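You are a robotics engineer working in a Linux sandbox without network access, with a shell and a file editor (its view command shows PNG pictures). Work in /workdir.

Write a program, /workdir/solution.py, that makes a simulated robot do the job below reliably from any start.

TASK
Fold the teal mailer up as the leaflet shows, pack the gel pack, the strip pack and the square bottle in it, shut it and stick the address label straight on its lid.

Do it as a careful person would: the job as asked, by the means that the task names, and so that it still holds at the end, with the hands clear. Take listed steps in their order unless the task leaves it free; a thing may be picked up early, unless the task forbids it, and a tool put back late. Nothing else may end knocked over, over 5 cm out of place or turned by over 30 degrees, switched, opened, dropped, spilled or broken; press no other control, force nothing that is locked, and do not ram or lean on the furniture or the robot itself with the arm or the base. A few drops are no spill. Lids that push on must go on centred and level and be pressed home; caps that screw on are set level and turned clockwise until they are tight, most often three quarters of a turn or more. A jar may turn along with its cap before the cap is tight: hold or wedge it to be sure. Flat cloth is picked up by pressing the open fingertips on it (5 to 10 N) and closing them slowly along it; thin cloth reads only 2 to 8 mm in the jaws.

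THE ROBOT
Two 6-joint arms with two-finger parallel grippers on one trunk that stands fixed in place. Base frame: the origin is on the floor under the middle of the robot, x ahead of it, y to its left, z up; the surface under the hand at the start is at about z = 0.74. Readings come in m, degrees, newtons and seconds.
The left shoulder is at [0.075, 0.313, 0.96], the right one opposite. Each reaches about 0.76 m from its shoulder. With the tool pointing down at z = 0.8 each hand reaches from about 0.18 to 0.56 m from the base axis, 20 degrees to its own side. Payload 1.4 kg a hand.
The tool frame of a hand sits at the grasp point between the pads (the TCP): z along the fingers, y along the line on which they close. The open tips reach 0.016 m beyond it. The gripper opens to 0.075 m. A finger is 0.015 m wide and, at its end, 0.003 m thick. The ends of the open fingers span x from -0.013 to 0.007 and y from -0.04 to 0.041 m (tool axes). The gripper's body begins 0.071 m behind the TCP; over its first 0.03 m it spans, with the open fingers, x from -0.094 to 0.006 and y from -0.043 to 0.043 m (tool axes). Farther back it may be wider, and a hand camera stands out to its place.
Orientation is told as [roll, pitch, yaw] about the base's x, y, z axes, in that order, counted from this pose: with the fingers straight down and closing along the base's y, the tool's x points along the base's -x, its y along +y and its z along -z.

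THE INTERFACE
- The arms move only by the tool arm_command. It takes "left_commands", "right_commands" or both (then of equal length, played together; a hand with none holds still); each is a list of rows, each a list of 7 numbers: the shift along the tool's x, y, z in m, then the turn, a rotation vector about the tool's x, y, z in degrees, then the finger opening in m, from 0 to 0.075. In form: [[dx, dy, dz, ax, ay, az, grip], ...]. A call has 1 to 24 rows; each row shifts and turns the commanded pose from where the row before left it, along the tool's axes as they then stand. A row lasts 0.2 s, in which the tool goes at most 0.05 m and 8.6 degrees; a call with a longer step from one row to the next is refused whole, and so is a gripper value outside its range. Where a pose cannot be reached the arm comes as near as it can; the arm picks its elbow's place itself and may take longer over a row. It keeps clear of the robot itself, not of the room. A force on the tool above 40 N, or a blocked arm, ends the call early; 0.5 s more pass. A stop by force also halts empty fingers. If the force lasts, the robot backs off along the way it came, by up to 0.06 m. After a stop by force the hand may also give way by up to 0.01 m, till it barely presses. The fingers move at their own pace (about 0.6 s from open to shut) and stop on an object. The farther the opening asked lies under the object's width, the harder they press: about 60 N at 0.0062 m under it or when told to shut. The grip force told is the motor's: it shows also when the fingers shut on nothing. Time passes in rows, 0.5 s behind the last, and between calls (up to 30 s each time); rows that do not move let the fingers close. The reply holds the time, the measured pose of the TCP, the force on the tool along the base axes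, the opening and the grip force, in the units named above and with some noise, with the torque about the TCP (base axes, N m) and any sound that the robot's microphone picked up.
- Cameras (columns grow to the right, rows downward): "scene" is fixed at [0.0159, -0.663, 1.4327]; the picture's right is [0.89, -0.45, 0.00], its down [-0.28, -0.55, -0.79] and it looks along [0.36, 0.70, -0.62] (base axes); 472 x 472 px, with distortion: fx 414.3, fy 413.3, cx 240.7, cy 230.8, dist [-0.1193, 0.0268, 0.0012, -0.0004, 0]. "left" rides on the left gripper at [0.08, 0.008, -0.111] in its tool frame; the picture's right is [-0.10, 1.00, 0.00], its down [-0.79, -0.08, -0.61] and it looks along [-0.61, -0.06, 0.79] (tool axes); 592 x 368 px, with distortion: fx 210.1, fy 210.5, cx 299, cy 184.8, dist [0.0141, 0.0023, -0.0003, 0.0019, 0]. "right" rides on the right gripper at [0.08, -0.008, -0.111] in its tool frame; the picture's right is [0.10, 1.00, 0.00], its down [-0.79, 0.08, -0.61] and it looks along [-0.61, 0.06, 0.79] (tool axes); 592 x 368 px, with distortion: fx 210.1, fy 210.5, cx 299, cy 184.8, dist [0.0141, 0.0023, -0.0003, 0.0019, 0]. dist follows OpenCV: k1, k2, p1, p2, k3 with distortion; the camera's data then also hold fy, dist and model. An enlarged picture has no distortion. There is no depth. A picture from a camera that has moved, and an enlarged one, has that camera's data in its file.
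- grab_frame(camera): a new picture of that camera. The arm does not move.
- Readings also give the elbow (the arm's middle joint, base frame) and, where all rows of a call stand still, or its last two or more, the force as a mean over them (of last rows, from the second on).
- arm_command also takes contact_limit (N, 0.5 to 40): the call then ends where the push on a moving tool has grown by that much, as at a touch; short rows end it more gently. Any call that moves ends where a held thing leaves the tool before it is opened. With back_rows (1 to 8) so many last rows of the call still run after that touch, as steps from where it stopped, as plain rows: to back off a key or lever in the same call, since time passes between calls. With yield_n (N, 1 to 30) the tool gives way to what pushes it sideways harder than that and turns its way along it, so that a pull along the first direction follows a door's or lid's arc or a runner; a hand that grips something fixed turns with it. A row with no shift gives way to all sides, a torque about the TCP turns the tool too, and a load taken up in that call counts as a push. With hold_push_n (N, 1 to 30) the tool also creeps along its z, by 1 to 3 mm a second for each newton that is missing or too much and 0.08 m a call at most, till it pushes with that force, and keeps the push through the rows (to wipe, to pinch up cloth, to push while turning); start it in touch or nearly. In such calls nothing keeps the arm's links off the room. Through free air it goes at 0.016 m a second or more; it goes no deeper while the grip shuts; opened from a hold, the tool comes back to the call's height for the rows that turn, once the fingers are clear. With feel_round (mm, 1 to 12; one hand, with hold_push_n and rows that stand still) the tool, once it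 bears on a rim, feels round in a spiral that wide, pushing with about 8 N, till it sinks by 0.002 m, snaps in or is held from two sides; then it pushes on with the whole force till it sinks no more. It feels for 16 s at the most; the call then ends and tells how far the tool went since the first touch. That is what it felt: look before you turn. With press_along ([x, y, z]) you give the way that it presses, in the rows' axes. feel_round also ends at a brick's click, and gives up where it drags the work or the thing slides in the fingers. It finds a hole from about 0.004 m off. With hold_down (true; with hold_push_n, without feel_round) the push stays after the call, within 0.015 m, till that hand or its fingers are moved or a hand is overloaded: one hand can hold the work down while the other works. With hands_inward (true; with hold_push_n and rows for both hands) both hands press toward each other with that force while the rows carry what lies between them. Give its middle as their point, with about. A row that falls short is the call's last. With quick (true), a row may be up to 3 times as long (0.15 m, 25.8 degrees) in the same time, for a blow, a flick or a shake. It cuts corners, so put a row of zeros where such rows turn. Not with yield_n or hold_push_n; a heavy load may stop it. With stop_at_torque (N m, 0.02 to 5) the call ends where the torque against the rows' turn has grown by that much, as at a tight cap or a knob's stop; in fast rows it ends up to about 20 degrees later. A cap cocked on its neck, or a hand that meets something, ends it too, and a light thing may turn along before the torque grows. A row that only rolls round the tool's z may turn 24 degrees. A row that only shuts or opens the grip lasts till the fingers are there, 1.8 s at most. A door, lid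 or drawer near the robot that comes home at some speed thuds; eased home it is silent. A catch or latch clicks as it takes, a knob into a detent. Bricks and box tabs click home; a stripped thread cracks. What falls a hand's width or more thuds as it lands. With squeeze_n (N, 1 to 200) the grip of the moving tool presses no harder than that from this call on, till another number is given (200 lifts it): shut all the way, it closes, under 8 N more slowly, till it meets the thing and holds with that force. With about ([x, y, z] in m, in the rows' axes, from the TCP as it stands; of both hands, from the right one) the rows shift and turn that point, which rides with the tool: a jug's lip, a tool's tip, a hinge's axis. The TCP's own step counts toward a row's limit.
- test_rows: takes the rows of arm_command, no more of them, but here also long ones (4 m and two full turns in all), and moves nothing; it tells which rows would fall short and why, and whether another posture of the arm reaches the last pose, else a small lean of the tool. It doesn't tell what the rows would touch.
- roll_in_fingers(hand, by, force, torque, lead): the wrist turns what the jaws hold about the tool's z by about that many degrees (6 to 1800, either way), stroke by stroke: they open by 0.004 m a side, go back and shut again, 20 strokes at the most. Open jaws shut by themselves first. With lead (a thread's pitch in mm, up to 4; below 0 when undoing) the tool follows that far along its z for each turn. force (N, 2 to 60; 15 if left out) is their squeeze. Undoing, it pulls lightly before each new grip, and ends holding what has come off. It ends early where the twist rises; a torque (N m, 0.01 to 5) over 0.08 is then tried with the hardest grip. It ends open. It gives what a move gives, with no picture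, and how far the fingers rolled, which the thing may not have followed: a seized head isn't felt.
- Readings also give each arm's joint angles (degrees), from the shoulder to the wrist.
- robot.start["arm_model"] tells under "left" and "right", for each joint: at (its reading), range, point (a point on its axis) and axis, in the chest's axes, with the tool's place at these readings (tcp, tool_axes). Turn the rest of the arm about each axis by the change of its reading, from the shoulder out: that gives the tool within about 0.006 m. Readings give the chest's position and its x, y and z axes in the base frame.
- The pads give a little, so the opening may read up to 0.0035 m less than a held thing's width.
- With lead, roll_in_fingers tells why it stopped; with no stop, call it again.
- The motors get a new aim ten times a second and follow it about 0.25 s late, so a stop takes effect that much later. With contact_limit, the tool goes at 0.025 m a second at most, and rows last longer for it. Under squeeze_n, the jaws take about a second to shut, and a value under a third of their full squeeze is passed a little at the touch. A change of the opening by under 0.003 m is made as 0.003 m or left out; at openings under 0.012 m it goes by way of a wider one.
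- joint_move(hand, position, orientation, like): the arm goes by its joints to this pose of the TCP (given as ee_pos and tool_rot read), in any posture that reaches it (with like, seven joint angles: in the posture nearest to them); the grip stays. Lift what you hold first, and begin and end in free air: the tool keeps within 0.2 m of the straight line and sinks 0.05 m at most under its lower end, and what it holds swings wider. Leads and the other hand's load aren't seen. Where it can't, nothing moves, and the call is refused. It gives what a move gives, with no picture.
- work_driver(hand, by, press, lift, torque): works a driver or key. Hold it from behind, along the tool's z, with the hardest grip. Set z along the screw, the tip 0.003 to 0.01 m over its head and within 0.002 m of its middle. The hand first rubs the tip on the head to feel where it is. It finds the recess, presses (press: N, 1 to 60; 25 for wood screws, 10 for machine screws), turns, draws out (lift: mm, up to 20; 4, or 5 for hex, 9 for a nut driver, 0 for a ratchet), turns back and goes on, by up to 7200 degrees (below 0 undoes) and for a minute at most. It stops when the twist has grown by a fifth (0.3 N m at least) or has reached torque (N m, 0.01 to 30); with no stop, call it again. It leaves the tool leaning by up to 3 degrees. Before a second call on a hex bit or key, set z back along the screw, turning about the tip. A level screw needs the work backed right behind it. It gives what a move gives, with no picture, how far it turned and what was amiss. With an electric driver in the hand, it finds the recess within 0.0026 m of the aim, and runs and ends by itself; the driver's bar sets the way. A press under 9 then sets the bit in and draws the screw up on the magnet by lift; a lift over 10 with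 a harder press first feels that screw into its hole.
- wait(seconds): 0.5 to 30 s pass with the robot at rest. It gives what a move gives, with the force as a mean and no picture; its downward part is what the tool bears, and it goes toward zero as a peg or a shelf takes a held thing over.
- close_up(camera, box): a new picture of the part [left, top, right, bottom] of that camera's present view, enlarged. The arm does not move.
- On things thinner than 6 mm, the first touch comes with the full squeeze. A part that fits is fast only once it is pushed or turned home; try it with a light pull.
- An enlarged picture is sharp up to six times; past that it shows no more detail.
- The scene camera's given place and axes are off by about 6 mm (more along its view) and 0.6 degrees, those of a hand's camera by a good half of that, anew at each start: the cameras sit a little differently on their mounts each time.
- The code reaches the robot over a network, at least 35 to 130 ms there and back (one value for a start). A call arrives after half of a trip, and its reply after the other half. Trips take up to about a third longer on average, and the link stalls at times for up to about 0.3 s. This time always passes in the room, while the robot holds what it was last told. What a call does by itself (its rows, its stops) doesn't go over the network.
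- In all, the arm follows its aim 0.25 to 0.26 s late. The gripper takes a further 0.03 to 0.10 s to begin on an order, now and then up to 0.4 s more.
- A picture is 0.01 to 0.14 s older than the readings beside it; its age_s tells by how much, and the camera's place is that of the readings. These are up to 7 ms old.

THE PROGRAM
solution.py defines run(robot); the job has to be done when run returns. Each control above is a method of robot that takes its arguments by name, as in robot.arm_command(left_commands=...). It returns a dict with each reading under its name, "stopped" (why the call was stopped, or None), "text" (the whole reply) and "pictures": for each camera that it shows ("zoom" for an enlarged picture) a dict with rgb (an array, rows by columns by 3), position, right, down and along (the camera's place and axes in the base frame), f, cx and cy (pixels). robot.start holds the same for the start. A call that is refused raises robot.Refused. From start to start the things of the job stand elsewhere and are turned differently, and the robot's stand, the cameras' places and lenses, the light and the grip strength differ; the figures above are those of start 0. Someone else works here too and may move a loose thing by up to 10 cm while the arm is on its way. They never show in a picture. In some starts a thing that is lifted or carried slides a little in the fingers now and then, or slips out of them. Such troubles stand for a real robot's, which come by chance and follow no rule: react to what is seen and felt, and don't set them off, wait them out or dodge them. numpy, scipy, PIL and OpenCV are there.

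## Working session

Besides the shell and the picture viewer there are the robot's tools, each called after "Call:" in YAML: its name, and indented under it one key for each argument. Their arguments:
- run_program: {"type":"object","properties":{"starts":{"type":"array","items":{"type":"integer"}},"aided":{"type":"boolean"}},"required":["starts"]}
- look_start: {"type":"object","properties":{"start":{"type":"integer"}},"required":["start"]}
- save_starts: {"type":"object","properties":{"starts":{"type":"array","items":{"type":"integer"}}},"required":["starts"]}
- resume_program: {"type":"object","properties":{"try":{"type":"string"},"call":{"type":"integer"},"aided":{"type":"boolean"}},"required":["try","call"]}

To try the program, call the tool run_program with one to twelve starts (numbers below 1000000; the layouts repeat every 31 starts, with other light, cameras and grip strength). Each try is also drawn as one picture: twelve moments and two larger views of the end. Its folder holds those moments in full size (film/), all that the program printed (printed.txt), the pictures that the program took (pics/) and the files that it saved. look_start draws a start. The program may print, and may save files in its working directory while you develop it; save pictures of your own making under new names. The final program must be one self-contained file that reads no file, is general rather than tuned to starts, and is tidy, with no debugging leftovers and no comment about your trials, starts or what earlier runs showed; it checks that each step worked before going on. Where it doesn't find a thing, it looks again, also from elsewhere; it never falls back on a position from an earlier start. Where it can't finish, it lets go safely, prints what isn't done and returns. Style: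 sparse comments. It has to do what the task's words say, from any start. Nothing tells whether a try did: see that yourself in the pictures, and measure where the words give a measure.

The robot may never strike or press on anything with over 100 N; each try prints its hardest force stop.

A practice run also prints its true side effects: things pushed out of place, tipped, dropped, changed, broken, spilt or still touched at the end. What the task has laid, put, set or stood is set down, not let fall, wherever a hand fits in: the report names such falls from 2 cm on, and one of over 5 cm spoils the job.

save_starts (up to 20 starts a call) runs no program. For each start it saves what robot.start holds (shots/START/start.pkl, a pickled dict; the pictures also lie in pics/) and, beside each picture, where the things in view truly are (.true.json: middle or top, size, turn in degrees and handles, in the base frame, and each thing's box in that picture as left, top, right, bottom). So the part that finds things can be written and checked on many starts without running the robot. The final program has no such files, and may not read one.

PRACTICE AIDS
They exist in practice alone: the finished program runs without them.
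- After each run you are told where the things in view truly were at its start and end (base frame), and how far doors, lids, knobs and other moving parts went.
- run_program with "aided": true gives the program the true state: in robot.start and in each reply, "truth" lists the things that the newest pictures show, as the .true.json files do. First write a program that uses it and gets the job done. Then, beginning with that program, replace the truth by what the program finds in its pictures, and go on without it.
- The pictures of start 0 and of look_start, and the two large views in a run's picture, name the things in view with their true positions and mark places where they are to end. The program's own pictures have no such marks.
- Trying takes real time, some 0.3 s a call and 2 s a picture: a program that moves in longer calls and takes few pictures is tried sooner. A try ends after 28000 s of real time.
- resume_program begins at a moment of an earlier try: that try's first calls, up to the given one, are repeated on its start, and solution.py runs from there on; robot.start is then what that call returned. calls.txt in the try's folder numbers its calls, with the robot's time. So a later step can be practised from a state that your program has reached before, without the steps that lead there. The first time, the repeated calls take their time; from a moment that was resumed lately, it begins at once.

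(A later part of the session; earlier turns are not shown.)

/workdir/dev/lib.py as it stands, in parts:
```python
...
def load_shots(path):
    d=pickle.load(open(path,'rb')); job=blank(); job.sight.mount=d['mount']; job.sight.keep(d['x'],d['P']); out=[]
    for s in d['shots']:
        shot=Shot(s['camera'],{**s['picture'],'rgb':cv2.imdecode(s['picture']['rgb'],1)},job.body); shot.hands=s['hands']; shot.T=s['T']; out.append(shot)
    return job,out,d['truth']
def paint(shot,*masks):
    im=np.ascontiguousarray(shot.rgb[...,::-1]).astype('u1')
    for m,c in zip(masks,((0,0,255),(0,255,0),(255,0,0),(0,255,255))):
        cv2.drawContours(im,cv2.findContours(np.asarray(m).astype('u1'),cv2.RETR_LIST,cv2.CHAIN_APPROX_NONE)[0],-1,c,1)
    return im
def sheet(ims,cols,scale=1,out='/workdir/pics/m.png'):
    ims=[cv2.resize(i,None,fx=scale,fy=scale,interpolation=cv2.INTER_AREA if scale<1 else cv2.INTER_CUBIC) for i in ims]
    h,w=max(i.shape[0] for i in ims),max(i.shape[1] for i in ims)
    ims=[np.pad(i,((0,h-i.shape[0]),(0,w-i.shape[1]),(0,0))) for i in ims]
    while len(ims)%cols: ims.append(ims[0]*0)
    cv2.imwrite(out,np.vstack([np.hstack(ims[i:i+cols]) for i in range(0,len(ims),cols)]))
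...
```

```bash
cd /workdir && cat src/j_label.py
```

```text
# ---------------------------------------------------------------- the label
# Its frame: y runs from the edge that stands off the feeder to the top of the text.

LABEL_PLACE = flat(20, 0, 0, 58.5)
LABEL_CORNERS = np.array([(46, -46, 0), (46, 46, 0), (-46, 46, 0), (-46, -46, 0)], float)
DIAGONAL, ACROSS = unit((-1, 1, 0)), unit((1, 1, 0))
SHUT_BOX = np.vstack([block((-99.8, 99.8), (-55.5, 55.5), (0,)), block((-99.8, 99.8), (-52.5, 55.5), (59.5,))])


def along_outline(corners, count=14):
    return np.vstack([np.linspace(a, b, count + 2)[1:-1] for a, b in zip(corners, np.roll(corners, -1, 0))])


def filled(mask):
    """The largest part of a mask, without its holes."""
    out = np.zeros(mask.shape, 'u1')
    contours = cv2.findContours(mask.astype('u1'), cv2.RETR_EXTERNAL, cv2.CHAIN_APPROX_NONE)[0]
    return cv2.drawContours(out, sorted(contours, key=cv2.contourArea)[-1:], -1, 1, -1)


def label_pixels(shot, expected):
    """The bright patch at and round the place where the label is expected."""
    core, near = (np.zeros(shot.light.shape, 'u1') for _ in range(2))
    for mask, scale in ((core, 0.7), (near, 1.7)):
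        corners = apply(expected, LABEL_CORNERS * scale)
        cv2.fillConvexPoly(mask, np.clip(shot.project(corners), -2000, 2000).astype('i4'), 1)
    white = shot.kinds['white'] & (shot.masked < 0.5)
    if (white & (core > 0)).sum() < 0.1 * core.sum() + 1:
        return core * 0
    bright = cv2.blur(shot.light, (3, 3)) > 0.8 * np.percentile(shot.light[white & (core > 0)], 70)
    patch = shot.kinds['white'] & morph(morph(bright, cv2.MORPH_OPEN, 2), cv2.MORPH_CLOSE, 17) & (near > 0)
    count, parts = cv2.connectedComponents(morph(patch, cv2.MORPH_OPEN, 13).astype('u1'))
    return filled(parts == 1 + np.bincount(parts[core > 0], minlength=count + 1)[1:].argmax())


def fit_outline(views, outline, spread, least_shown=0.5):
    """Values that lay an outline on the masks' borders in the views (shot, mask, hidden), and the share that agrees."""
    fields = [cv2.blur(cv2.distanceTransform(1 - mask, cv2.DIST_L2, 5) - cv2.distanceTransform(mask, cv2.DIST_L2, 5), (3, 3))
              for _, mask, _ in views]

    def misses(u):
        points = outline(u * spread)
        return np.concatenate([sample(field, shot.project(points)) * apply(inv(shot.T), points)[:, 2] / shot.picture['f']
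                               for (shot, _, _), field in zip(views, fields)])

    u = np.zeros(len(spread))
    for reach in (16, 12, 8, 6, 4, 3, 2, 1.5, 1.5):
        shown = np.concatenate([shot.within(uv) & (sample(hidden, uv) < 0.5)
                                for shot, _, hidden in views for uv in [shot.project(outline(u * spread))]])
        r, J = misses(u), slopes(misses, u)
        w = shown / (1 + (r / reach) ** 2) ** 2 / reach ** 2
        u = u - np.linalg.solve(np.eye(len(u)) + J.T @ (J * w[:, None]), u + J.T @ (w * r))
    return u * spread, (abs(misses(u))[shown] < 2).sum() / max(shown.sum(), least_shown * len(shown))


def drooping(points, along, across):
    """Points of the label where it hangs from its first corner."""
    return points - Z * (along * (points @ DIAGONAL / 130 + 0.5) ** 2 + across * (points @ ACROSS / 65) ** 2)[:, None]


class Corner:
    """A pinch on the right corner of the label's free edge."""
    AT, SLOPE = vec(33, -31, 0), 27

    def __init__(self, flip, slant, bend):
        self.bend = bend
        self.ahead = vec(-sin(slant), cos(slant), 0)
        self.local = pose(self.AT, np.c_[np.cross(flip * Z, self.ahead), flip * Z, self.ahead])

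    def lifting(self, label, bend, shift, twist=0, pull=0, grip=0):
        """The corner bent up, twisted in its own plane, and moved along and off the label."""
        T = label @ pose((0, *shift)) @ about(self.AT + Y * 16, X * -bend) @ about(self.AT, Z * -twist) @ self.local
        return Aim(T, grip, Z * pull, touch=(LABEL,))

    def reaching(self, label, back):
        """The open fingers level with the label's free edge."""
        aim = self.lifting(label, self.bend, (-16 * (1 - cos(self.bend)), -16 * sin(self.bend) + 3), grip=28)
        aim.T = shifted(aim.T, label[:3, :3] @ self.ahead * -back)
        return aim

    def prising(self, label, twist, pull):
        """The twist makes the glue let go from the side edge on, under a pull too light to tip the feeder."""
        return [self.lifting(label, 55, shift, twist * turned, pull * pulled) for shift, turned, pulled in (
            ((0, 0), 0.4, 0.75), ((2, 4), 1, 1), ((6, 14), 1, 0.5), ((10, 25), 0.7, 0), ((18, 38), 0.3, 0))]

    def leaving(self, label):
        return [self.lifting(label, bend, shift) for bend, shift in ((55, (25, 50)), (48, (30, 85)), (40, (25, 120)))]

    def over(self, lid, height):
        """The held label's pose, with the pinch this high over its place and the drooping top edge level."""
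        return shifted(lid, Z * height) @ about(self.AT, X * -self.SLOPE) @ about(self.AT, Y * 5)


class Labeller(Packer):
    # Over the lid: the left fingertips' x, y and height, and the hand's yaw and lean.
    VIEWS = (20, 0, 170, 90, 22), (-90, 10, 150, 70, 25)
    # The pinch's height once the label is laid, and the hang at which the views show too little of how it is turned.
    LAID, EDGE_ON = 9, 67

    def on_lid(self, x, y, z, yaw, lean, toward=0, press=0):
        return Aim(self.sight.place @ hand((x, y, z), yaw, lean, toward), 0, -Z * press, touch=NAMES)

    def box_in(self, shot):
        """Where the shut mailer stands by one picture, and the share of its outline that agrees."""
        place = self.sight.place
        rim = along_outline(SHUT_BOX[cv2.convexHull(shot.project(apply(place, SHUT_BOX)).astype('f4'), returnPoints=False)[:, 0]])
        hidden = np.maximum(shot.masked, morph(shot.label, cv2.MORPH_DILATE, 9))
        mask = filled(morph(shot.card + shot.label > 0, cv2.MORPH_CLOSE, 13))
        values, share = fit_outline([(shot, mask, hidden)], lambda v: apply(place @ flat(*v), rim), vec(8, 8, 4, 1.5), 0.25)
        return place @ flat(*values), share

    def watch(self, label):
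        """Two pictures of the shut mailer from above; each camera's pose is put right by the mailer's outline."""
        def viewing(*values):
            return [{self.left: self.on_lid(*values)}]

        shots, places = [], []
        for view in self.VIEWS:
            self.travel(self.left, self.plan_scenes(viewing, view, (20, 15, 20, 20, 15))[0][self.left], rest=2)
            shot = self.sight.zoom('left', apply(self.sight.place, np.vstack([SHUT_BOX, SHUT_BOX * (0.8, 1, 2)])), 14)
            self.finder.sort_pixels(shot)
            keep_shots(self, 'watch', [shot])
            shot.label = label_pixels(shot, self.sight.place @ LABEL_PLACE if label is None else label)
            place, share = self.box_in(shot)
            log('box', share, (inv(self.sight.place) @ place)[:3, 3], bearing((inv(self.sight.place) @ place)[:, 0]))
            if share < 0.4:
                return None
            shots.append(shot)
            places.append(place)
        self.sight.expect_place(blend(*places, 0.5), 2)
        for shot, place in zip(shots, places):
            shot.T = self.sight.place @ inv(place) @ shot.T
        return shots

    def watch_box(self, label=None):
        for _ in range(3):
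            shots = self.watch(label)
            if shots:
                return shots
            self.sight.expect_place(self.covering([self.sight.shoot('left'), self.sight.shoot('scene')]), 6)
        raise Failure('the mailer does not look shut')

    def lid_angle(self, shots):
        """The fold of the lid at which its print looks alike from both sides."""
        def likeness(angle):
            points = apply(self.lid_frame(angle), block(np.arange(-92, -25, 0.7), np.arange(135, 210, 0.7), (-HALF,)))
            return np.corrcoef([sample(shot.light, shot.project(points)) for shot in shots])[0, 1]

        return max(range(60, 100), key=likeness)

    def press_lid(self, x, most):
        """Presses on the lid near its front edge, rocking a little, till it is down."""
        arm = self.right

        def pressing(yaw, lean, toward):
            return [{arm: self.on_lid(x, -34, z, yaw, lean, toward, press)} for z, press in ((115, 0), (85, 0), (59.5, 5))]

        above, near, down = (scene[arm] for scene in self.plan_scenes(pressing, (90, 12, 180), (60, 12, 60)))
        self.travel(arm, above, near)
        self.go(arm, down, speed=30, rest=2)
        for press in np.linspace(7, most, 3):
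            if arm.at[2, 3] > TABLE + 62:
                self.go(arm, *[Aim(shifted(down.T, self.way(d)), 0, -Z * press * share) for d, share in (
                    (X * 9, 0.5), (X * -9, 1), (Y * 9, 0.5), (Y * -6, 1), (Y * 0, 1))], speed=40, rest=3)
                snap(self, 'repress', ('left',), arm=arm)
        self.go(arm, down, rest=10)
        self.go(arm, near, above, speed=60)
        self.park(arm)

    def make_sure_shut(self):
        for x, most in ((0, 12), (-45, 15), (45, 18), (0, 22), (None, None)):
            angle = self.lid_angle(self.watch_box())
            log('lid', angle, ang('lid'))
            if angle > 90:
                return
            if x is None or angle < 68:
                raise Failure('the lid does not go down')
            self.park(self.left)
            self.press_lid(x, most)

    def label_in(self, shots, expected, spread):
        """The label's frame and corners as the pictures show them, or None."""
        def frame(v):
            return turned @ about(Corner.AT, v[3:6]) @ pose(v[:3])

        rim, views = along_outline(LABEL_CORNERS), [(shot, shot.label, shot.masked) for shot in shots]
        for angle in (0, -15, 15, -30, 30):
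            turned = expected @ about(Corner.AT, Z * angle)
            values, share = fit_outline(views, lambda v: apply(frame(v), drooping(rim, *v[6:])), spread)
            log('label', angle, share, values)
            if share > 0.55:
                return frame(values), apply(frame(values), drooping(LABEL_CORNERS, *values[6:]))

    def spot_label(self):
        arm = self.right
        for _ in range(5):
            old = self.places[LABEL]
            out = old[:2, 3] - (60, -300)
            lean = np.interp(np.linalg.norm(out), (420, 560), (8, 24))
            self.travel(arm, Aim(in_reach(arm, hand(old[:3, 3] + Z * 70, bearing(out), lean), 18), 75), rest=2)
            shots = [self.glance(arm)]
            keep_shots(self, 'feeder', shots)
            if not self.find(LABEL, shots, old):
                self.seek(LABEL)
            elif np.linalg.norm((self.places[LABEL] - old)[:3, 3]) < 30:
                return self.places[LABEL]
        raise Failure('the label is not to be seen')

    def nudged(self, angle):
        return self.sight.place @ about(X * -140, Z * angle)

    def nudge(self, angle):
        """The open fingers push the shut mailer by its front edge, away from the robot and round to the left."""
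        arm = self.left
        aims = [Aim(self.nudged(a) @ hand((15, y, z), 90), 75) for a, y, z in (
            (0, -90, 90), (0, -90, 44), *((a, -71, 44) for a in np.linspace(0, angle, 5)), (angle, -88, 44), (angle, -95, 95))]
        self.travel(arm, aims[0])
        self.go(arm, *aims[1:], speed=35)
        self.sight.expect_place(self.nudged(angle), 8)
        self.watch_box()
        log('nudged', angle, err(self))
        self.park(arm)

    def pull_label(self, corner, label):
        """True if the label has come off; else it is let go of again."""
        arm = self.right
        self.travel(arm, corner.reaching(label, 45), rest=2)
        self.go(arm, corner.reaching(label, 0), speed=60, rest=2)
        snap(self, 'reached', ('right',), arm=arm)
        for twist, pull in ((15, 4), (20, 6), (20, 9)):
            self.go(arm, corner.lifting(label, corner.bend, (0, -3)), speed=40, rest=3)
            self.go(arm, *corner.prising(label, twist, pull), speed=25, spin=20, rest=2)
            log('prised', twist, arm.force, arm.lag, SPY.truth.get('label feeder'))
            for aim, most in zip(corner.leaving(label), (6.5, 12, 12)):
                if arm.force[2] < most:
                    self.go(arm, aim, speed=35, rest=2)
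                    log('leaving', arm.force, arm.lag)
            snap(self, 'peeled', ('right',), arm=arm)
            if arm.force[2] < 6.5:
                return True
        self.go(arm, corner.lifting(label, corner.bend, (0, -3)), speed=40, rest=2)
        self.go(arm, corner.reaching(label, 0), rest=3)
        self.go(arm, corner.reaching(label, 45), speed=40)
        snap(self, 'gaveup', ('right',), arm=arm)
        return False

    def peel_label(self):
        arm, label = self.right, self.spot_label()

        def labelling(flip, slant, bend, angle=0):
            corner = Corner(flip, slant, bend)
            laid = corner.over(self.nudged(abs(angle)) @ LABEL_PLACE, self.LAID) @ corner.local
            return [{arm: aim} for aim in (corner.reaching(label, 45), corner.reaching(label, 0), corner.prising(label, 15, 4)[1],
                                           corner.leaving(label)[-1], Aim(shifted(laid, Z * 80), 0), Aim(laid, 0, touch=NAMES),
                                           Aim(backed(laid, 35), 12, touch=NAMES))]

        for bearable in (0, 0.3):
            *stance, angle = self.plan(labelling, (5, 32, 1), (32, 12, 27), SIGNS[1], strict=False)
            if abs(angle) < 3 or np.square(self.wants(labelling(*stance))).sum() < bearable:
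                break
            self.nudge(min(abs(angle) + 4, 27))
            label = self.spot_label()
        corner = Corner(*self.plan(labelling, (5, 32), (32, 12), SIGNS[1]))
        if self.pull_label(corner, label):
            hover = corner.over(self.sight.place @ LABEL_PLACE, 75) @ corner.local
            self.go(arm, *joint_line(arm, arm.goal, shifted(hover, Z * 45)), hover, speed=100, rest=2)
            return corner

    def held_label(self, corner):
        held = self.right.at @ inv(corner.local)
        return self.label_in(self.watch_box(held @ about(Corner.AT, ACROSS * -12)), held, vec(8, 8, 5, 10, 10, 10, 15, 8))

    def hang(self, seen):
        """How far the label's top edge hangs below the pinch."""
        return self.right.at[2, 3] - seen[1][1:3, 2].mean()

    def ease_pinch(self, corner):
        """Lets a fold spring out of the pinch; the label hangs straight down meanwhile, and its glue keeps it on a finger."""
        arm, hover = self.right, self.right.goal
        higher = corner.over(self.sight.place @ LABEL_PLACE, 110)
        steep = [higher @ about(Corner.AT, X * -angle) @ corner.local for angle in range(38, -1, -2)]
        self.park(self.left)
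        self.go(arm, next((T for T in steep if arm.room(T) > 3), hover), speed=80, rest=2)
        self.go(arm, Aim(arm.goal, 5), rest=3)
        self.go(arm, Aim(arm.goal, 0), rest=3)
        self.go(arm, hover, speed=80, rest=2)

    def lay_label(self, corner):
        """Brings the label's top edge over its place, sets it down there and lowers the rest; False if none is held."""
        arm, seen = self.right, self.held_label(corner)
        for _ in range(3):
            log('hang', seen and self.hang(seen))
            if seen is None or not 38 < self.hang(seen) < self.EDGE_ON:
                self.ease_pinch(corner)
                seen = self.held_label(corner) or seen
        if seen is None:
            return False
        for left in range(5, -1, -1):
            (frame, corners), lid = seen, self.sight.place @ LABEL_PLACE
            edge, pivot = corners[1:3].mean(0), apply(lid, Y * 46)
            level = self.way(Y) * np.degrees(unit(corners[1] - corners[2])[2])
            # Lying flat, the label will be turned as its frame is twisted about the upright.
            *_, z, w = Rotation.from_matrix(lid[:3, :3].T @ turn(level) @ frame[:3, :3]).as_quat()
            twist = (level + Z * (1.8 - wrap(2 * bearing((w, z))))) * (self.hang(seen) < self.EDGE_ON)
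            start, pinch = pose(pivot - edge) @ about(edge, twist) @ arm.at, apply(inv(frame), arm.at[:3, 3])
            log('hover', apply(inv(lid), corners).ravel(), self.sight.place[:3, :3].T @ twist, pinch, label_truth(self))
            if not left or np.linalg.norm((pivot - edge)[:2]) < 2.5 and np.linalg.norm(twist) < 1.5 and edge[2] < pivot[2] + 18:
                break
            self.go(arm, shifted(start, Z * 11), speed=40, rest=2)
            seen = None
            with suppress(Failure):
                seen = self.held_label(corner)
            if seen is None:
                break
        save(self, 'hover')
        self.go(arm, shifted(start, Z * 6), start, speed=15, rest=1)
        snap(self, 'touch', ('left',), arm=arm); log(label_truth(self))
        ends = [(x, np.hypot(46 - y, z), bearing((46 - y, z)))
                for x, y, z in (apply(inv(lid), start[:3, 3]), (pinch[0] - 0.7, pinch[1] + 1, self.LAID))]
        self.go(arm, *[pose(apply(lid, (x, 46 - r * cos(a), r * sin(a))), start) for x, r, a in np.linspace(*ends, 7)],
                speed=20, rest=2)
        snap(self, 'laid', ('left',), arm=arm); log(label_truth(self))
        return True

    def label_miss(self, give):
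        """How the label's top edge lies from where it belongs, or None; the label may stand off the lid by some give."""
        shots = self.watch_box()
        place = self.sight.place @ LABEL_PLACE
        seen = self.label_in(shots, place, vec(7, 7, give, give, give, 5, 1, 1))
        if seen:
            right, left = apply(inv(place), seen[1][1:3])
            log('miss', (right + left) / 2 - Y * 46, bearing(right - left), label_truth(self))
            return flat(*(right + left)[:2] / 2, bearing(right - left), 0) @ pose(Y * -46)

    def straighten_label(self):
        """Slides the pinched label, which lies but loosely on the lid, till it is in its place."""
        arm, start, last = self.right, self.right.goal, np.inf
        for _ in range(3):
            miss = self.label_miss(3)
            size = np.inf if miss is None else np.linalg.norm(apply(miss, LABEL_CORNERS) - LABEL_CORNERS, axis=1).max()
            if size > 0.85 * last:
                self.go(arm, start, speed=15, spin=5, rest=2)
            if size < 5 or size >= 0.85 * last:
                return
            place, start, last = self.sight.place @ LABEL_PLACE, arm.goal, size
            self.go(arm, place @ inv(place @ miss) @ start, speed=15, spin=5, rest=2)

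    def release_label(self):
        arm, helper = self.right, self.left

        def pinning(x, y, *stance):
            return [{helper: self.on_lid(x, y, z, *stance, press)} for z, press in ((95, 0), (66, 0), (58.5, 7))]

        above, near, pinned = (scene[helper] for scene in self.plan_scenes(pinning, (10, 8, 55, 22, 15), (14, 20, 50, 15, 50)))
        self.travel(helper, above, near)
        self.go(helper, pinned.T, pinned, speed=25, rest=1)
        self.go(arm, Aim(shifted(arm.goal, Z * 4), 12), rest=3)
        snap(self, 'open', ('left',), arm=arm)
        self.go(arm, backed(arm.goal, 35), speed=40)
        snap(self, 'out', ('left',), arm=arm); log(label_truth(self))
        self.go(arm, shifted(arm.goal, Z * 50))
        self.go(helper, pinned.T, above, speed=60)

    def smooth_label(self):
        """One hand holds the mailer down while the other strokes the label, from its middle outward."""
        arm, holder = self.right, self.left

        def stroke(x, y, yaw, lean):
            return self.on_lid(x, y, 58.5, yaw, lean, yaw + 90, 4)

        def stroking(yaw, lean, *holding):
            held = self.on_lid(-68, 0, 58.5, *holding, 11)
            return [{holder: held, arm: stroke(x, y, yaw, lean)} for x, y in ((-20, 0), (60, 38), (60, -38))]

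        stance = self.plan(stroking, (90, 15, 70, 28, 0), (20, 12, 40, 12, 40))
        held = stroking(*stance)[0][holder]
        self.travel(holder, Aim(shifted(held.T, Z * 35), 0), shifted(held.T, Z * 8))
        self.go(holder, held.T, held, speed=30)
        middle = stroke(20, 0, *stance[:2]).T
        self.travel(arm, Aim(shifted(middle, Z * 35), 0))
        for s in (1, -1):
            self.go(arm, shifted(middle, Z * 8), middle, speed=50)
            lanes = [(20 + 40 * x * (-1) ** k, s * 12.5 * k) for k in range(4) for x in (1, -1)]
            self.go(arm, *[stroke(x, y, *stance[:2]) for x, y in [(20, 0)] + lanes], speed=50)
            snap(self, 'wiped', ('left',), arm=arm); log(label_truth(self))
            self.go(arm, arm.goal, shifted(arm.goal, Z * 25), speed=60)
        self.go(holder, held.T, shifted(held.T, Z * 35), speed=60)
        self.park(arm)

    def stick_label(self):
        for _ in range(3):
            corner = self.peel_label()
            if corner and self.lay_label(corner):
                break
            self.park(self.right)
        else:
            raise Failure('the label does not come off its feeder')
        self.straighten_label()
        self.release_label()
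        self.smooth_label()
        miss = self.label_miss(1)
        self.park(self.left)
        if miss is None:
            raise Failure('the label is not to be seen on the lid')
        offset, skew = np.linalg.norm(miss[:2, 3]), bearing(miss[:, 0])
        log('done', miss[:2, 3], skew, label_truth(self))
        if abs(skew) > 4 or offset > 8:
            raise Failure(f'the label sits {offset:.0f} mm and {abs(skew):.0f} degrees off its place')


# ---------------------------------------------------------------- the job

class Job(Labeller):
    def stand_down(self):
        """Sets down what is carried, opens both hands and draws them back."""
        if self.carried:
            with suppress(Failure, self.robot.Refused):
                self.put_back(*self.carried)
        for arm in (self.left, self.right):
            with suppress(Failure, self.robot.Refused):
                self.go(arm, Aim(arm.at), Aim(arm.at, min(75, max(36, arm.width + 10))), rest=2, squeeze_n=200)
        for arm in (self.left, self.right):
            with suppress(Failure, self.robot.Refused):
                self.go(arm, in_reach(arm, backed(arm.goal, 70)), speed=80)
                self.park(arm)

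    def work(self):
        steps = [('find the things', self.survey), ('make room', self.make_room), ('fold the front wall', self.fold_front),
                 ('fold the back wall', self.fold_back), ('fold the side walls', self.fold_sides), ('pack', self.fill),
                 ('fold the lid in', self.close), ('see that it is shut', self.make_sure_shut),
                 ('stick the label straight', self.stick_label)]
        for k, (_, step) in enumerate(steps):
            try:
                step()
                save(self, step.__name__)
            except (Failure, self.robot.Refused) as trouble:
                log(traceback.format_exc())
                print(f'Stopped: {trouble}. Not done: {", ".join(name for name, _ in steps[k:])}.')
                return self.stand_down()
        print('The mailer is folded, packed, shut and labelled.')


def run(robot):
    Job(robot).work()
```

```bash
cd /workdir && head -3 runs/150_start200/log.txt | cut -c1-200; for d in runs/150_start20*; do echo "== $d"; grep -hE "SLIP|lost|hang|done" $d/log.txt | cut -c1-170 | head -12; done 2>&1 | head -80; echo; grep -hE "hang|hover|miss|done|label " runs/150_start1025/log.txt | cut -c1-260
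```

```text
[10] fit [85.  90.2 82.7]
[30] edge 346.0 80
[30] find gel pack 0.99 at [456.1 222.2   0. ] off [-4.9  4.2] -1.0
== runs/150_start200
[243] SLIP ('lid', 'lift')
[248] lost 0.0 err [ 6.2 16.8  0. ] -11.6 feL=-26(+0) feR=82(+3) front=92(-2) beR=85(+1) back=74(+14)
[254] lost [0.407, -0.016, 0.741] -65.0 t0 feR=82 beR=85 wR=1 | l at [-218.4  136.9  195.8] goal [-217.2  135.4  199. ] F [0.  0.5 0.5] w 0.0
[644] hang 52.76
[644] hang 52.76
[644] hang 52.76
[702] done [-0.7 -2.4] 0.64 TRUE label [0.408, -0.02, 0.799] -83.0 t3 [0.796, 0.801] lid [0.408, 0.0, 0.797] None 91.4 box [0.408, 0.0, 0.741] -84.0
== runs/150_start201
[305] SLIP ('side', 'lift')
[310] lost 0.0 err [ 4.4  7.  -0. ] 0.1 iR=92(-2) feR=90(+0) tR=87(+3) oR=90(+1) feL=91(-6) beL=84(+1) front=90(+1) back=90(-0) beR=90(+0)
[316] lost [0.432, 0.017, 0.741] -101.0 t0 wR=1 tR=87 feR=90 wL=1 iR=92 lid=1 | r at [ 91.8 -47.8 163.4] goal [ 90.2 -47.3 165.1] F [ 0.4 -0.6  3.5] w 0.0
[610] hang 48.35
[610] hang 48.35
[610] hang 48.35
[656] done [ 0.1 -1.8] 0.12 TRUE label [0.419, -0.023, 0.799] -81.0 t3 [0.797, 0.802] lid [0.418, -0.002, 0.797] None 91.5 box [0.418, -0.002, 0.741] -81.0
== runs/150_start202
[310] SLIP ('side', 'under')
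[315] lost 0.0 err [-12.4 -10.5  -0. ] -0.3 iR=92(-2) tR=88(+2) oR=90(+1) feR=90(+0) beR=90(+0) feL=90(-5) front=91(-1) oL=4(-4) back=89(-1) beL=86(+0)
[321] lost [0.401, 0.021, 0.741] -99.0 t0 iL=1 tL=1 tR=88 lid=1 iR=92 oR=90 | r at [ 81.1 -52.1 161.9] goal [ 79.1 -51.1 163.5] F [ 0.6 -1.3  3.4] w 0.0
[604] hang 50.89
[604] hang 50.89
[604] hang 50.89
[647] done [-0.3 -0.5] 0.68 TRUE label [0.396, -0.031, 0.799] -90.0 t3 [0.797, 0.801] lid [0.396, -0.011, 0.797] None 91.3 box [0.396, -0.011, 0.741] -90.0
== runs/150_start203
[210] SLIP ('lid', 'under')
[215] lost 0.0 err [40.4 35.8 -0. ] -13.6 feL=-26(-1) feR=81(+4) front=92(-1) beR=87(-2) lid=1(+6) back=73(+15)
[221] lost [0.343, 0.101, 0.741] -63.0 t0 iR=1 tR=1 feR=81 beR=87 beL=-1 | l at [-190.9  138.5  207.8] goal [-191.5  136.3  208.8] F [-1.6 -0.1  0.5] w 0.0
[599] hang 41.17
[599] hang 41.17
[599] hang 41.17
[640] done [-0.8  0.5] -0.31 TRUE label [0.378, -0.023, 0.799] -91.0 t3 [0.797, 0.801] lid [0.378, -0.003, 0.797] None 91.4 box [0.377, -0.003, 0.741] -91.0
== runs/150_start204
[277] SLIP ('side', 'carry')
[280] lost 0.0 err [  1.7 -10.3  -0. ] -0.8 oR=90(+0) tR=91(-1) feR=90(+0) beR=90(+0) iR=88(+2) front=88(-0) back=89(+1) feL=-22(-2)
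[286] lost [0.389, 0.026, 0.741] -95.0 t0 tR=91 feR=90 iR=88 oR=90 front=88 lid=1 beR=90 back=89 wL=-2 | r at [ 91.3 -59.2 148.1] goal [ 90.8 -58.9 148.6] F [ 0.4 -0.7  3
[607] hang 41.4
[607] hang 41.4
[607] hang 41.4
[650] done [ 3.2 -0.9] -1.33 TRUE label [0.409, -0.024, 0.799] -85.0 t3 [0.797, 0.801] lid [0.408, 0.0, 0.797] None 91.4 box [0.407, 0.0, 0.741] -84.0
== runs/150_start205
[158] SLIP ('lid', 'carry')
[161] lost 0.0 err [-20.4   5.2  -0. ] -2.0 feR=-20(-3) front=87(-1) back=77(+14) feL=-20(-4)
[167] lost [0.376, -0.031, 0.742] -73.0 t0 wL=1 beL=-1 feR=-20 feL=-20 lid=1 | l at [-235.8   84.1  151.6] goal [-233.8   84.   154.6] F [0.9 0.9 0.3] w 0.0
[583] hang 51.66
[583] hang 51.66
[583] hang 51.66
[626] done [ 2.8 -0.8] -1.04 TRUE label [0.413, -0.036, 0.799] -85.0 t3 [0.797, 0.801] lid [0.411, -0.013, 0.797] None 91.2 box [0.411, -0.013, 0.741] -84.0
== runs/150_start206
[376] SLIP ('side', 'set_tray')
[379] lost 0.0 err [ 2.7 14.5  0. ] 1.0 iL=99(-9) front=89(+1) beL=90(+0) tL=80(+10) feL=90(+0) oL=90(+0) back=89(-0) feR=90(+0) oR=90(+0) tR=93(-3) iR=87(+3) beR=90(+0)
[385] lost [0.372, 0.003, 0.741] -51.0 t0 tR=93 feR=90 iR=87 oR=90 front=89 beR=90 lid=1 back=89 | r at [ 91.7 -58.5 137.9] goal [ 93.1 -57.8 141.5] F [ 0.5 -0.8  3.5] w 
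[613] hang 51.29
[613] hang 51.29
[613] hang 51.29
[664] done [-0.5 -2.2] -0.04 TRUE label [0.38, -0.033, 0.799] -88.0 t3 [0.797, 0.802] lid [0.382, -0.014, 0.797] None 91.3 box [0.382, -0.014, 0.741] -88.0
== runs/150_start207
[132] SLIP ('lid', 'lift_to_lid')
[582] hang 39.36
[582] hang 39.36
[582] hang 39.36
[631] done [-2.4  0.6] 2.8 TRUE label [0.375, -0.016, 0.799] -84.0 t3 [0.797, 0.801] lid [0.374, 0.002, 0.797] None 91.4 box [0.374, 0.002, 0.741] -87.0

[30] find address label 0.99 at [ 481.4 -390.9   75. ] off [-9.6 -9.9] -1.0
[562] find address label 0.99 at [ 479.2 -391.2   75. ] off [-11.8 -10.2] -1.0
[567] prised 15 [-0.2  0.2  0.3] 0.97 {'name': 'label feeder', 'centre': [0.528, -0.389, 0.777], 'size': [0.12, 0.118, 0.075], 'yaw': -102.0, 'tilt': 0, 'foot_top_z': [0.74, 0.815]}
[577] label 0 0.37 [-0.5 -3.5  1.4  1.6 -1.   3.1  6.2 -2.5]
[577] label -15 0.25 [-2.3 -9.2 -0.7  5.1 -1.5  5.5 -2.1  4.5]
[577] label 15 0.24 [ 3.2 -3.6 -1.4  3.9 -1.9 -3.5  0.6 -3.2]
[577] label -30 0.19 [ -3.  -10.   -1.   -0.    3.    3.4   0.2  -0.9]
[577] label 30 0.2 [ 4.6 -7.1  0.4  8.1 -2.6 -2.2  1.6 -0.5]
[577] hang None
[586] label 0 0.43 [  1.6   0.1   4.2 -18.4   4.7  -2.7  28.9   1. ]
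[586] label -15 0.54 [ -1.3  -3.4   3.2 -14.7  -0.4  -2.9  33.8   2.8]
[586] label 15 0.48 [  2.9  -2.8   4.9 -21.4   7.7  -5.4  17.2  -1.6]
[586] label -30 0.51 [ -6.1  -7.6  -0.5 -11.6  -4.7   1.3  31.8  -0.4]
[586] label 30 0.46 [ 11.2  -0.1   7.8 -19.6  14.   -5.5  16.7   4.1]
[586] hang None
[595] label 0 0.48 [  0.9  -1.3   4.3 -16.5   1.9  -6.5  29.8   2.9]
[595] label -15 0.54 [ -1.3  -5.   -0.3 -12.3   0.5   0.   32.6   1.3]
[595] label 15 0.58 [  2.7  -1.3   4.8 -19.5   7.6  -1.4  22.   -1.7]
[595] hang 49.7
[595] hover [ 55.6 -35.5  83.3  30.7  22.7  16.5 -59.4   0.7  29.9 -32.8 -46.8 106.2] [-0.  -8.2 -7. ] [ 30.4 -29.8  -5.2] TRUE label [0.38, -0.015, 0.854] -75.0 t60 [0.808, 0.901] lid [0.391, 0.001, 0.797] None 91.2 box [0.391, 0.001, 0.741] -88.0
[600] label 0 0.4 [  2.9  -5.3   3.7 -19.5  -0.   -0.6  17.2  -3.7]
[600] label -15 0.38 [ -1.5  -6.1   1.4 -17.7  -2.2   8.2  18.4  -4. ]
[600] label 15 0.4 [  8.7  -4.8   6.3 -21.5   6.8   0.3  16.   -1. ]
[600] label -30 0.38 [  5.8   6.6  -1.1 -11.   -7.5   4.5  23.5  -1.5]
[600] label 30 0.22 [  3.6  -6.2   6.  -18.9   8.6   3.9  -1.    6. ]
[600] SAVED hover
[602] TRUE label [0.415, -0.02, 0.834] -82.0 t54 [0.796, 0.872] lid [0.391, 0.001, 0.797] None 91.2 box [0.391, 0.001, 0.741] -88.0
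[604] TRUE label [0.399, -0.015, 0.806] -84.0 t2 [0.798, 0.814] lid [0.392, 0.001, 0.797] None 91.2 box [0.391, 0.001, 0.741] -87.0
[608] label 0 0.91 [-2.1 10.1  0.5  1.6 -0.2  3.   0.  -0.1]
[608] miss [-6.5  8.1  2.8] 2.95 TRUE label [0.399, -0.015, 0.806] -84.0 t2 [0.799, 0.814] lid [0.391, 0.001, 0.799] None 91.1 box [0.391, 0.001, 0.743] -87.0
[613] label 0 0.9 [-2.4  9.   0.9  1.2 -0.3  3.   0.1 -0.1]
[613] miss [-6.8  7.   2.5] 2.97 TRUE label [0.391, -0.02, 0.807] -86.0 t2 [0.799, 0.815] lid [0.384, -0.005, 0.799] None 90.7 box [0.383, -0.004, 0.742] -90.0
[620] TRUE label [0.396, -0.017, 0.8] -83.0 t3 [0.797, 0.802] lid [0.388, -0.002, 0.797] None 91.4 box [0.387, -0.002, 0.741] -87.0
[631] TRUE label [0.396, -0.017, 0.799] -83.0 t3 [0.797, 0.802] lid [0.388, -0.001, 0.797] None 91.5 box [0.387, -0.001, 0.741] -87.0
[637] TRUE label [0.396, -0.016, 0.799] -83.0 t3 [0.797, 0.802] lid [0.388, -0.001, 0.797] None 91.4 box [0.387, -0.001, 0.741] -87.0
[644] label 0 1.0 [-2.6  8.7  0.1  1.5 -0.8  3.3 -0.2 -0.3]
[644] miss [-7.5  6.5  2.1] 3.27 TRUE label [0.396, -0.016, 0.799] -83.0 t3 [0.797, 0.802] lid [0.388, -0.001, 0.797] None 91.4 box [0.387, -0.001, 0.741] -87.0
[645] done [-4.8  6.5] 3.27 TRUE label [0.396, -0.016, 0.799] -83.0 t3 [0.797, 0.802] lid [0.388, -0.001, 0.797] None 91.4 box [0.387, -0.001, 0.741] -87.0
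    raise Failure(f'the label sits {offset:.0f} mm and {abs(skew):.0f} degrees off its place')
<run_path>.Failure: the label sits 8 mm and 3 degrees off its place
```

```bash
cd /workdir && ls runs/150_start1025 | tail -40; tail -50 runs/150_start1025/log.txt | cut -c1-200 | grep -v "label " | head -50
```

```text
shots_379_over.pkl
shots_385_inside.pkl
shots_400_over.pkl
shots_406_inside.pkl
shots_421_over.pkl
shots_427_inside.pkl
shots_558_watch.pkl
shots_560_watch.pkl
shots_562_feeder.pkl
shots_575_watch.pkl
shots_577_watch.pkl
shots_584_watch.pkl
shots_586_watch.pkl
shots_593_watch.pkl
shots_595_watch.pkl
shots_598_watch.pkl
shots_600_watch.pkl
shots_606_watch.pkl
shots_608_watch.pkl
shots_611_watch.pkl
shots_613_watch.pkl
shots_642_watch.pkl
shots_644_watch.pkl
solution.py
state_close.pkl
state_ears-1.pkl
state_ears1.pkl
state_fill.pkl
state_fold_back.pkl
state_fold_front.pkl
state_fold_sides.pkl
state_hover.pkl
state_make_room.pkl
state_make_sure_shut.pkl
state_right.pkl
state_square.pkl
state_survey.pkl
state_tray.pkl
state_tucked.pkl
state_wings.pkl
[598] box 0.48 [ 0.  -2.7 -0. ] -0.12
[598] plan viewing [-90.  10. 150.  70.  25.] [ 36. 183. 190.  50.  50.  18.] 0.01 
[600] box 0.62 [-0.6  2.  -0.5] -0.05
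[600] SAVED hover
[602] touch [0.391, 0.001, 0.741] -88.0 t0 tR=91 lid=91 wR=103 iR=88 oR=90 tL=81 beR=90 flap=88 front=89 back=91 wL=103 | r at [ 58.7  -1.2 115.2] goal [ 57.4  -0.7 114.5] F [-0.1  1.   0.2] w 0.2
[604] laid [0.391, 0.001, 0.741] -87.0 t0 tR=91 wR=103 lid=91 flap=88 front=89 iR=88 oR=90 beR=90 tL=81 back=91 wL=103 | r at [ 50.9 -27.3  70. ] goal [ 50.1 -28.4  67.5] F [-0.4 -0.7 -1. ] w 0.2
[604] plan viewing [ 20.   0. 170.  90.  22.] [ 30. 205. 207.  50.  50.  45.] 0.0 
[606] box 0.83 [-0.4  0.3 -0.2] 0.56
[606] plan viewing [-90.  10. 150.  70.  25.] [ 36. 183. 190.  50.  50.  50.] 0.0 
[608] box 0.88 [ 0.3  3.2 -0.8] 0.48
[609] plan viewing [ 20.   0. 170.  90.  22.] [ 30. 205. 209.  50.  50.  45.] 0.0 
[611] box 0.63 [ 4.2 -6.5 -0.5] -2.33
[611] plan viewing [-90.  10. 150.  70.  25.] [ 37. 183. 190.  50.  50.  50.] 0.0 
[613] box 0.84 [ 5.2 -7.  -0.9] -2.47
[614] plan pinning [  6.  14.  32.  21. -14.] [ 32.  94. 171.  50.  50.  19.] 0.0 
[618] open [0.387, -0.002, 0.741] -87.0 t0 lid=91 back=91 tR=91 wR=103 front=89 flap=88 iR=88 oR=90 beR=90 wL=103 tL=81 | r at [ 50.5 -22.   70.4] goal [ 46.1 -21.9  71.5] F [-0.5  0.2 -0.7] w 12.1
[620] out [0.387, -0.002, 0.741] -87.0 t0 lid=91 back=91 front=89 flap=88 wR=103 tR=91 wL=103 iR=88 tL=81 beR=90 oR=90 | r at [ 37.1 -51.3  85.2] goal [ 37.1 -52.1  86.8] F [-0.1 -2.4  1.5] w 12.1
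[622] plan stroking [86. 18. 78. 31.  6.] [49. 87. 91. 50. 50. 19.] 0.0 
[631] wiped [0.387, -0.001, 0.741] -87.0 t0 tL=81 wL=103 iL=98 tR=91 oL=90 wR=103 feL=90 beL=90 beR=90 iR=88 lid=92 | r at [47.  32.1 60.1] goal [60.  37.5 58.5] F [ 3.4  0.9 -2.5] w 0.0
[637] wiped [0.387, -0.001, 0.741] -87.0 t0 tL=81 wL=103 iL=98 oL=90 tR=91 wR=103 feL=90 beL=90 iR=88 oR=90 lid=91 | r at [ 52.7 -33.2  57.6] goal [ 60.  -37.5  58.5] F [ 2.7 -0.4 -1.3] w 0.0
[640] plan viewing [ 20.   0. 170.  90.  22.] [ 30. 205. 203.  50.  50.  50.] 0.0 
[642] box 0.84 [-3.8  2.7 -0.8] 2.75
[642] plan viewing [-90.  10. 150.  70.  25.] [ 36. 183. 191.  50.  50.  50.] 0.0 
[644] box 0.86 [-2.8  5.8 -1.3] 2.76
[645] Traceback (most recent call last):
  File "solution.py", line 2817, in work
    step()
    ~~~~^^
  File "solution.py", line 2791, in stick_label

[651] real 2340.69 cpu 54.75
```

```bash
cd /workdir && cat dev/lib.py; cat dev/mont.py; cat exp/e80.py
```

```text
import glob,pickle,sys
exec(''.join(open(f).read() for f in sorted(glob.glob('/workdir/src/*.py'))))
np.set_printoptions(precision=1,suppress=True,linewidth=200)
def offline(path):
    d=pickle.load(open(path,'rb'));st=pickle.load(open('/workdir/shots/0/start.pkl','rb'))
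    job=Job(type('R',(),dict(start=st)))
    vars(job).update({k: Pinch(*v[1:]) if isinstance(v, tuple) and v[:1] == ('Pinch',) else v for k, v in d['job'].items()}); vars(job.left).update(d['left']); vars(job.right).update(d['right'])
    job.sight.mount=d['mount'];job.sight.keep(d['x'],d['P']);return job
def log(*a): print(*[round(float(v),2) if isinstance(v,(float,np.floating)) else v for v in a])
def blank(x=450,y=0,yaw=-90,folds={}):
    job=Job(type('R',(),dict(start=pickle.load(open('/workdir/shots/0/start.pkl','rb')))))
    job.sight.expect_place(flat(x,y,yaw),1)
    for k,v in folds.items(): job.sight.expect(k,v,1)
    for a in (job.left,job.right): a.restart(job.rest_pose(a));a.read=a.wanted;a.grip=0
    return job
def layout(k):
    """A dry job on a layout, from the truth."""
    things,places,edge,place=pickle.load(open('/workdir/dev/maps.pkl','rb'))[k]
    job=blank(*place[:2,3],bearing(place[:,0])); job.things,job.places,job.edge=things,places,edge
    return job
def load_shots(path):
    d=pickle.load(open(path,'rb')); job=blank(); job.sight.mount=d['mount']; job.sight.keep(d['x'],d['P']); out=[]
    for s in d['shots']:
        shot=Shot(s['camera'],{**s['picture'],'rgb':cv2.imdecode(s['picture']['rgb'],1)},job.body); shot.hands=s['hands']; shot.T=s['T']; out.append(shot)
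    return job,out,d['truth']
def paint(shot,*masks):
    im=np.ascontiguousarray(shot.rgb[...,::-1]).astype('u1')
    for m,c in zip(masks,((0,0,255),(0,255,0),(255,0,0),(0,255,255))):
        cv2.drawContours(im,cv2.findContours(np.asarray(m).astype('u1'),cv2.RETR_LIST,cv2.CHAIN_APPROX_NONE)[0],-1,c,1)
    return im
def sheet(ims,cols,scale=1,out='/workdir/pics/m.png'):
    ims=[cv2.resize(i,None,fx=scale,fy=scale,interpolation=cv2.INTER_AREA if scale<1 else cv2.INTER_CUBIC) for i in ims]
    h,w=max(i.shape[0] for i in ims),max(i.shape[1] for i in ims)
    ims=[np.pad(i,((0,h-i.shape[0]),(0,w-i.shape[1]),(0,0))) for i in ims]
    while len(ims)%cols: ims.append(ims[0]*0)
    cv2.imwrite(out,np.vstack([np.hstack(ims[i:i+cols]) for i in range(0,len(ims),cols)]))
def off(*a): return ''
import sys,cv2,numpy as np
def mont(files,out,cols=3,scale=1.0):
    ims=[cv2.imread(f) if isinstance(f,str) else f for f in files]
    ims=[cv2.resize(i,None,fx=scale,fy=scale,interpolation=cv2.INTER_AREA if scale<1 else cv2.INTER_CUBIC) for i in ims]
    h=max(i.shape[0] for i in ims);w=max(i.shape[1] for i in ims)
    rows=(len(ims)+cols-1)//cols
    M=np.zeros((rows*h,cols*w,3),np.uint8)
    for k,i in enumerate(ims):
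        M[k//cols*h:k//cols*h+i.shape[0],k%cols*w:k%cols*w+i.shape[1]]=i
        if isinstance(files[k],str): cv2.putText(M,files[k].split('/')[-1][:-4],(k%cols*w+3,k//cols*h+12),0,0.4,(0,255,255),1)
    cv2.imwrite(out,M)
if __name__=='__main__':
    mont(sys.argv[4:],sys.argv[1],int(sys.argv[2]),float(sys.argv[3]))
def hang(job, tag, corner, pics=True):
    arm = job.right
    shot = job.sight.zoom('left', apply(arm.at @ inv(corner.local), LABEL_CORNERS * 1.5), 30)
    cv2.imwrite(f's{SPY.n:03d}_{tag}.jpg', np.ascontiguousarray(shot.rgb[..., ::-1]).astype('u1'))
    t = SPY.fresh.get('address label')
    log('HANG', tag, t and (t['tilt'], np.array(t['foot_top_z']) * 1000 - arm.at[2, 3], np.array(t['centre']) * 1000 - arm.at[:3, 3]), arm.width)

def experiment(job):
    job.survey()
    job.sight.expect_place(flat(max(job.edge + 50, 390), 0, -90), 2)
    for n in CREASES: job.sight.expect(n, 90, 1)
    Labeller.nudge = lambda s, a: s.sight.expect_place(s.nudged(a), 2)
    corner = job.peel_label()
    if not corner: return
    arm = job.right
    job.travel(job.left, Aim(in_reach(job.left, job.on_lid(-110, 30, 120, 60, 35).T), 0), rest=2)
    hang(job, 'peeled', corner)
    hover = arm.goal
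    steep = corner.over(job.sight.place @ LABEL_PLACE, 110) @ about(Corner.AT, X * -STEEP) @ corner.local
    for k in range(3):
        if k < 2: job.go(arm, steep, speed=80, rest=2); log('room', arm.room(steep))
        job.go(arm, Aim(arm.goal, 5), rest=3)
        job.go(arm, Aim(arm.goal, 0), rest=3)
        job.go(arm, hover, speed=80, rest=2)
        hang(job, f'ease{k}', corner)
STEEP = 38
```

```bash
cd /workdir && rm -f pics/m.png && cat > /tmp/l1.py <<'E'
exec(open('/workdir/dev/lib.py').read())
ims=[]
for n in (575,577,584,586,593,595,598,600):
    job,shots,truth=load_shots(f'/workdir/runs/150_start1025/shots_{n}_watch.pkl')
    ims.append(paint(shots[0]))
    print(n,ims[-1].shape)
sheet(ims,4,0.7)
E
python3 /tmp/l1.py
```

```text
575 (373, 592, 3)
577 (373, 592, 3)
584 (373, 592, 3)
586 (373, 592, 3)
593 (373, 592, 3)
595 (373, 592, 3)
598 (373, 592, 3)
600 (373, 592, 3)
```

View /workdir/pics/m.png

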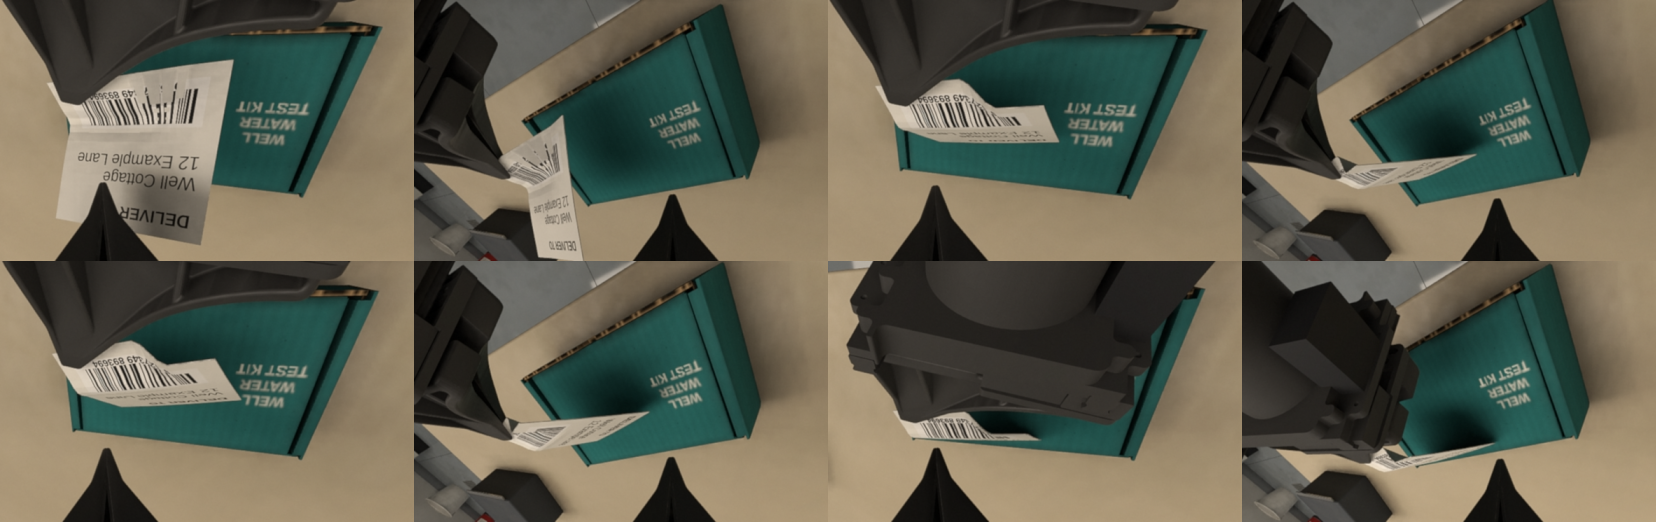

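```bash
cd /workdir && python3 dev/final.py && cp solution.py /tmp/final_d.py && rm -rf /tmp/src_d && cp -r src /tmp/src_d && wc solution.py && python3 -m py_compile solution.py && grep -nE "\b(log|snap|save|keep_shots|tab|SPY|truth)\b" solution.py | head
```

```text
2743 lines; longest 130 ; over 130: 0
  2742  16412 135074 solution.py
378:                notch, tab = name == 'front' and abs(p[0]) < 12, abs(p[0]) > 218 and 16 < abs(p[1]) < 40
379:                if not (joined or notch or tab):
875:        r, g, b = cv2.split(np.log(rgb / self.tints.get(shot.camera, (190, 175, 150))).astype('f4'))
```

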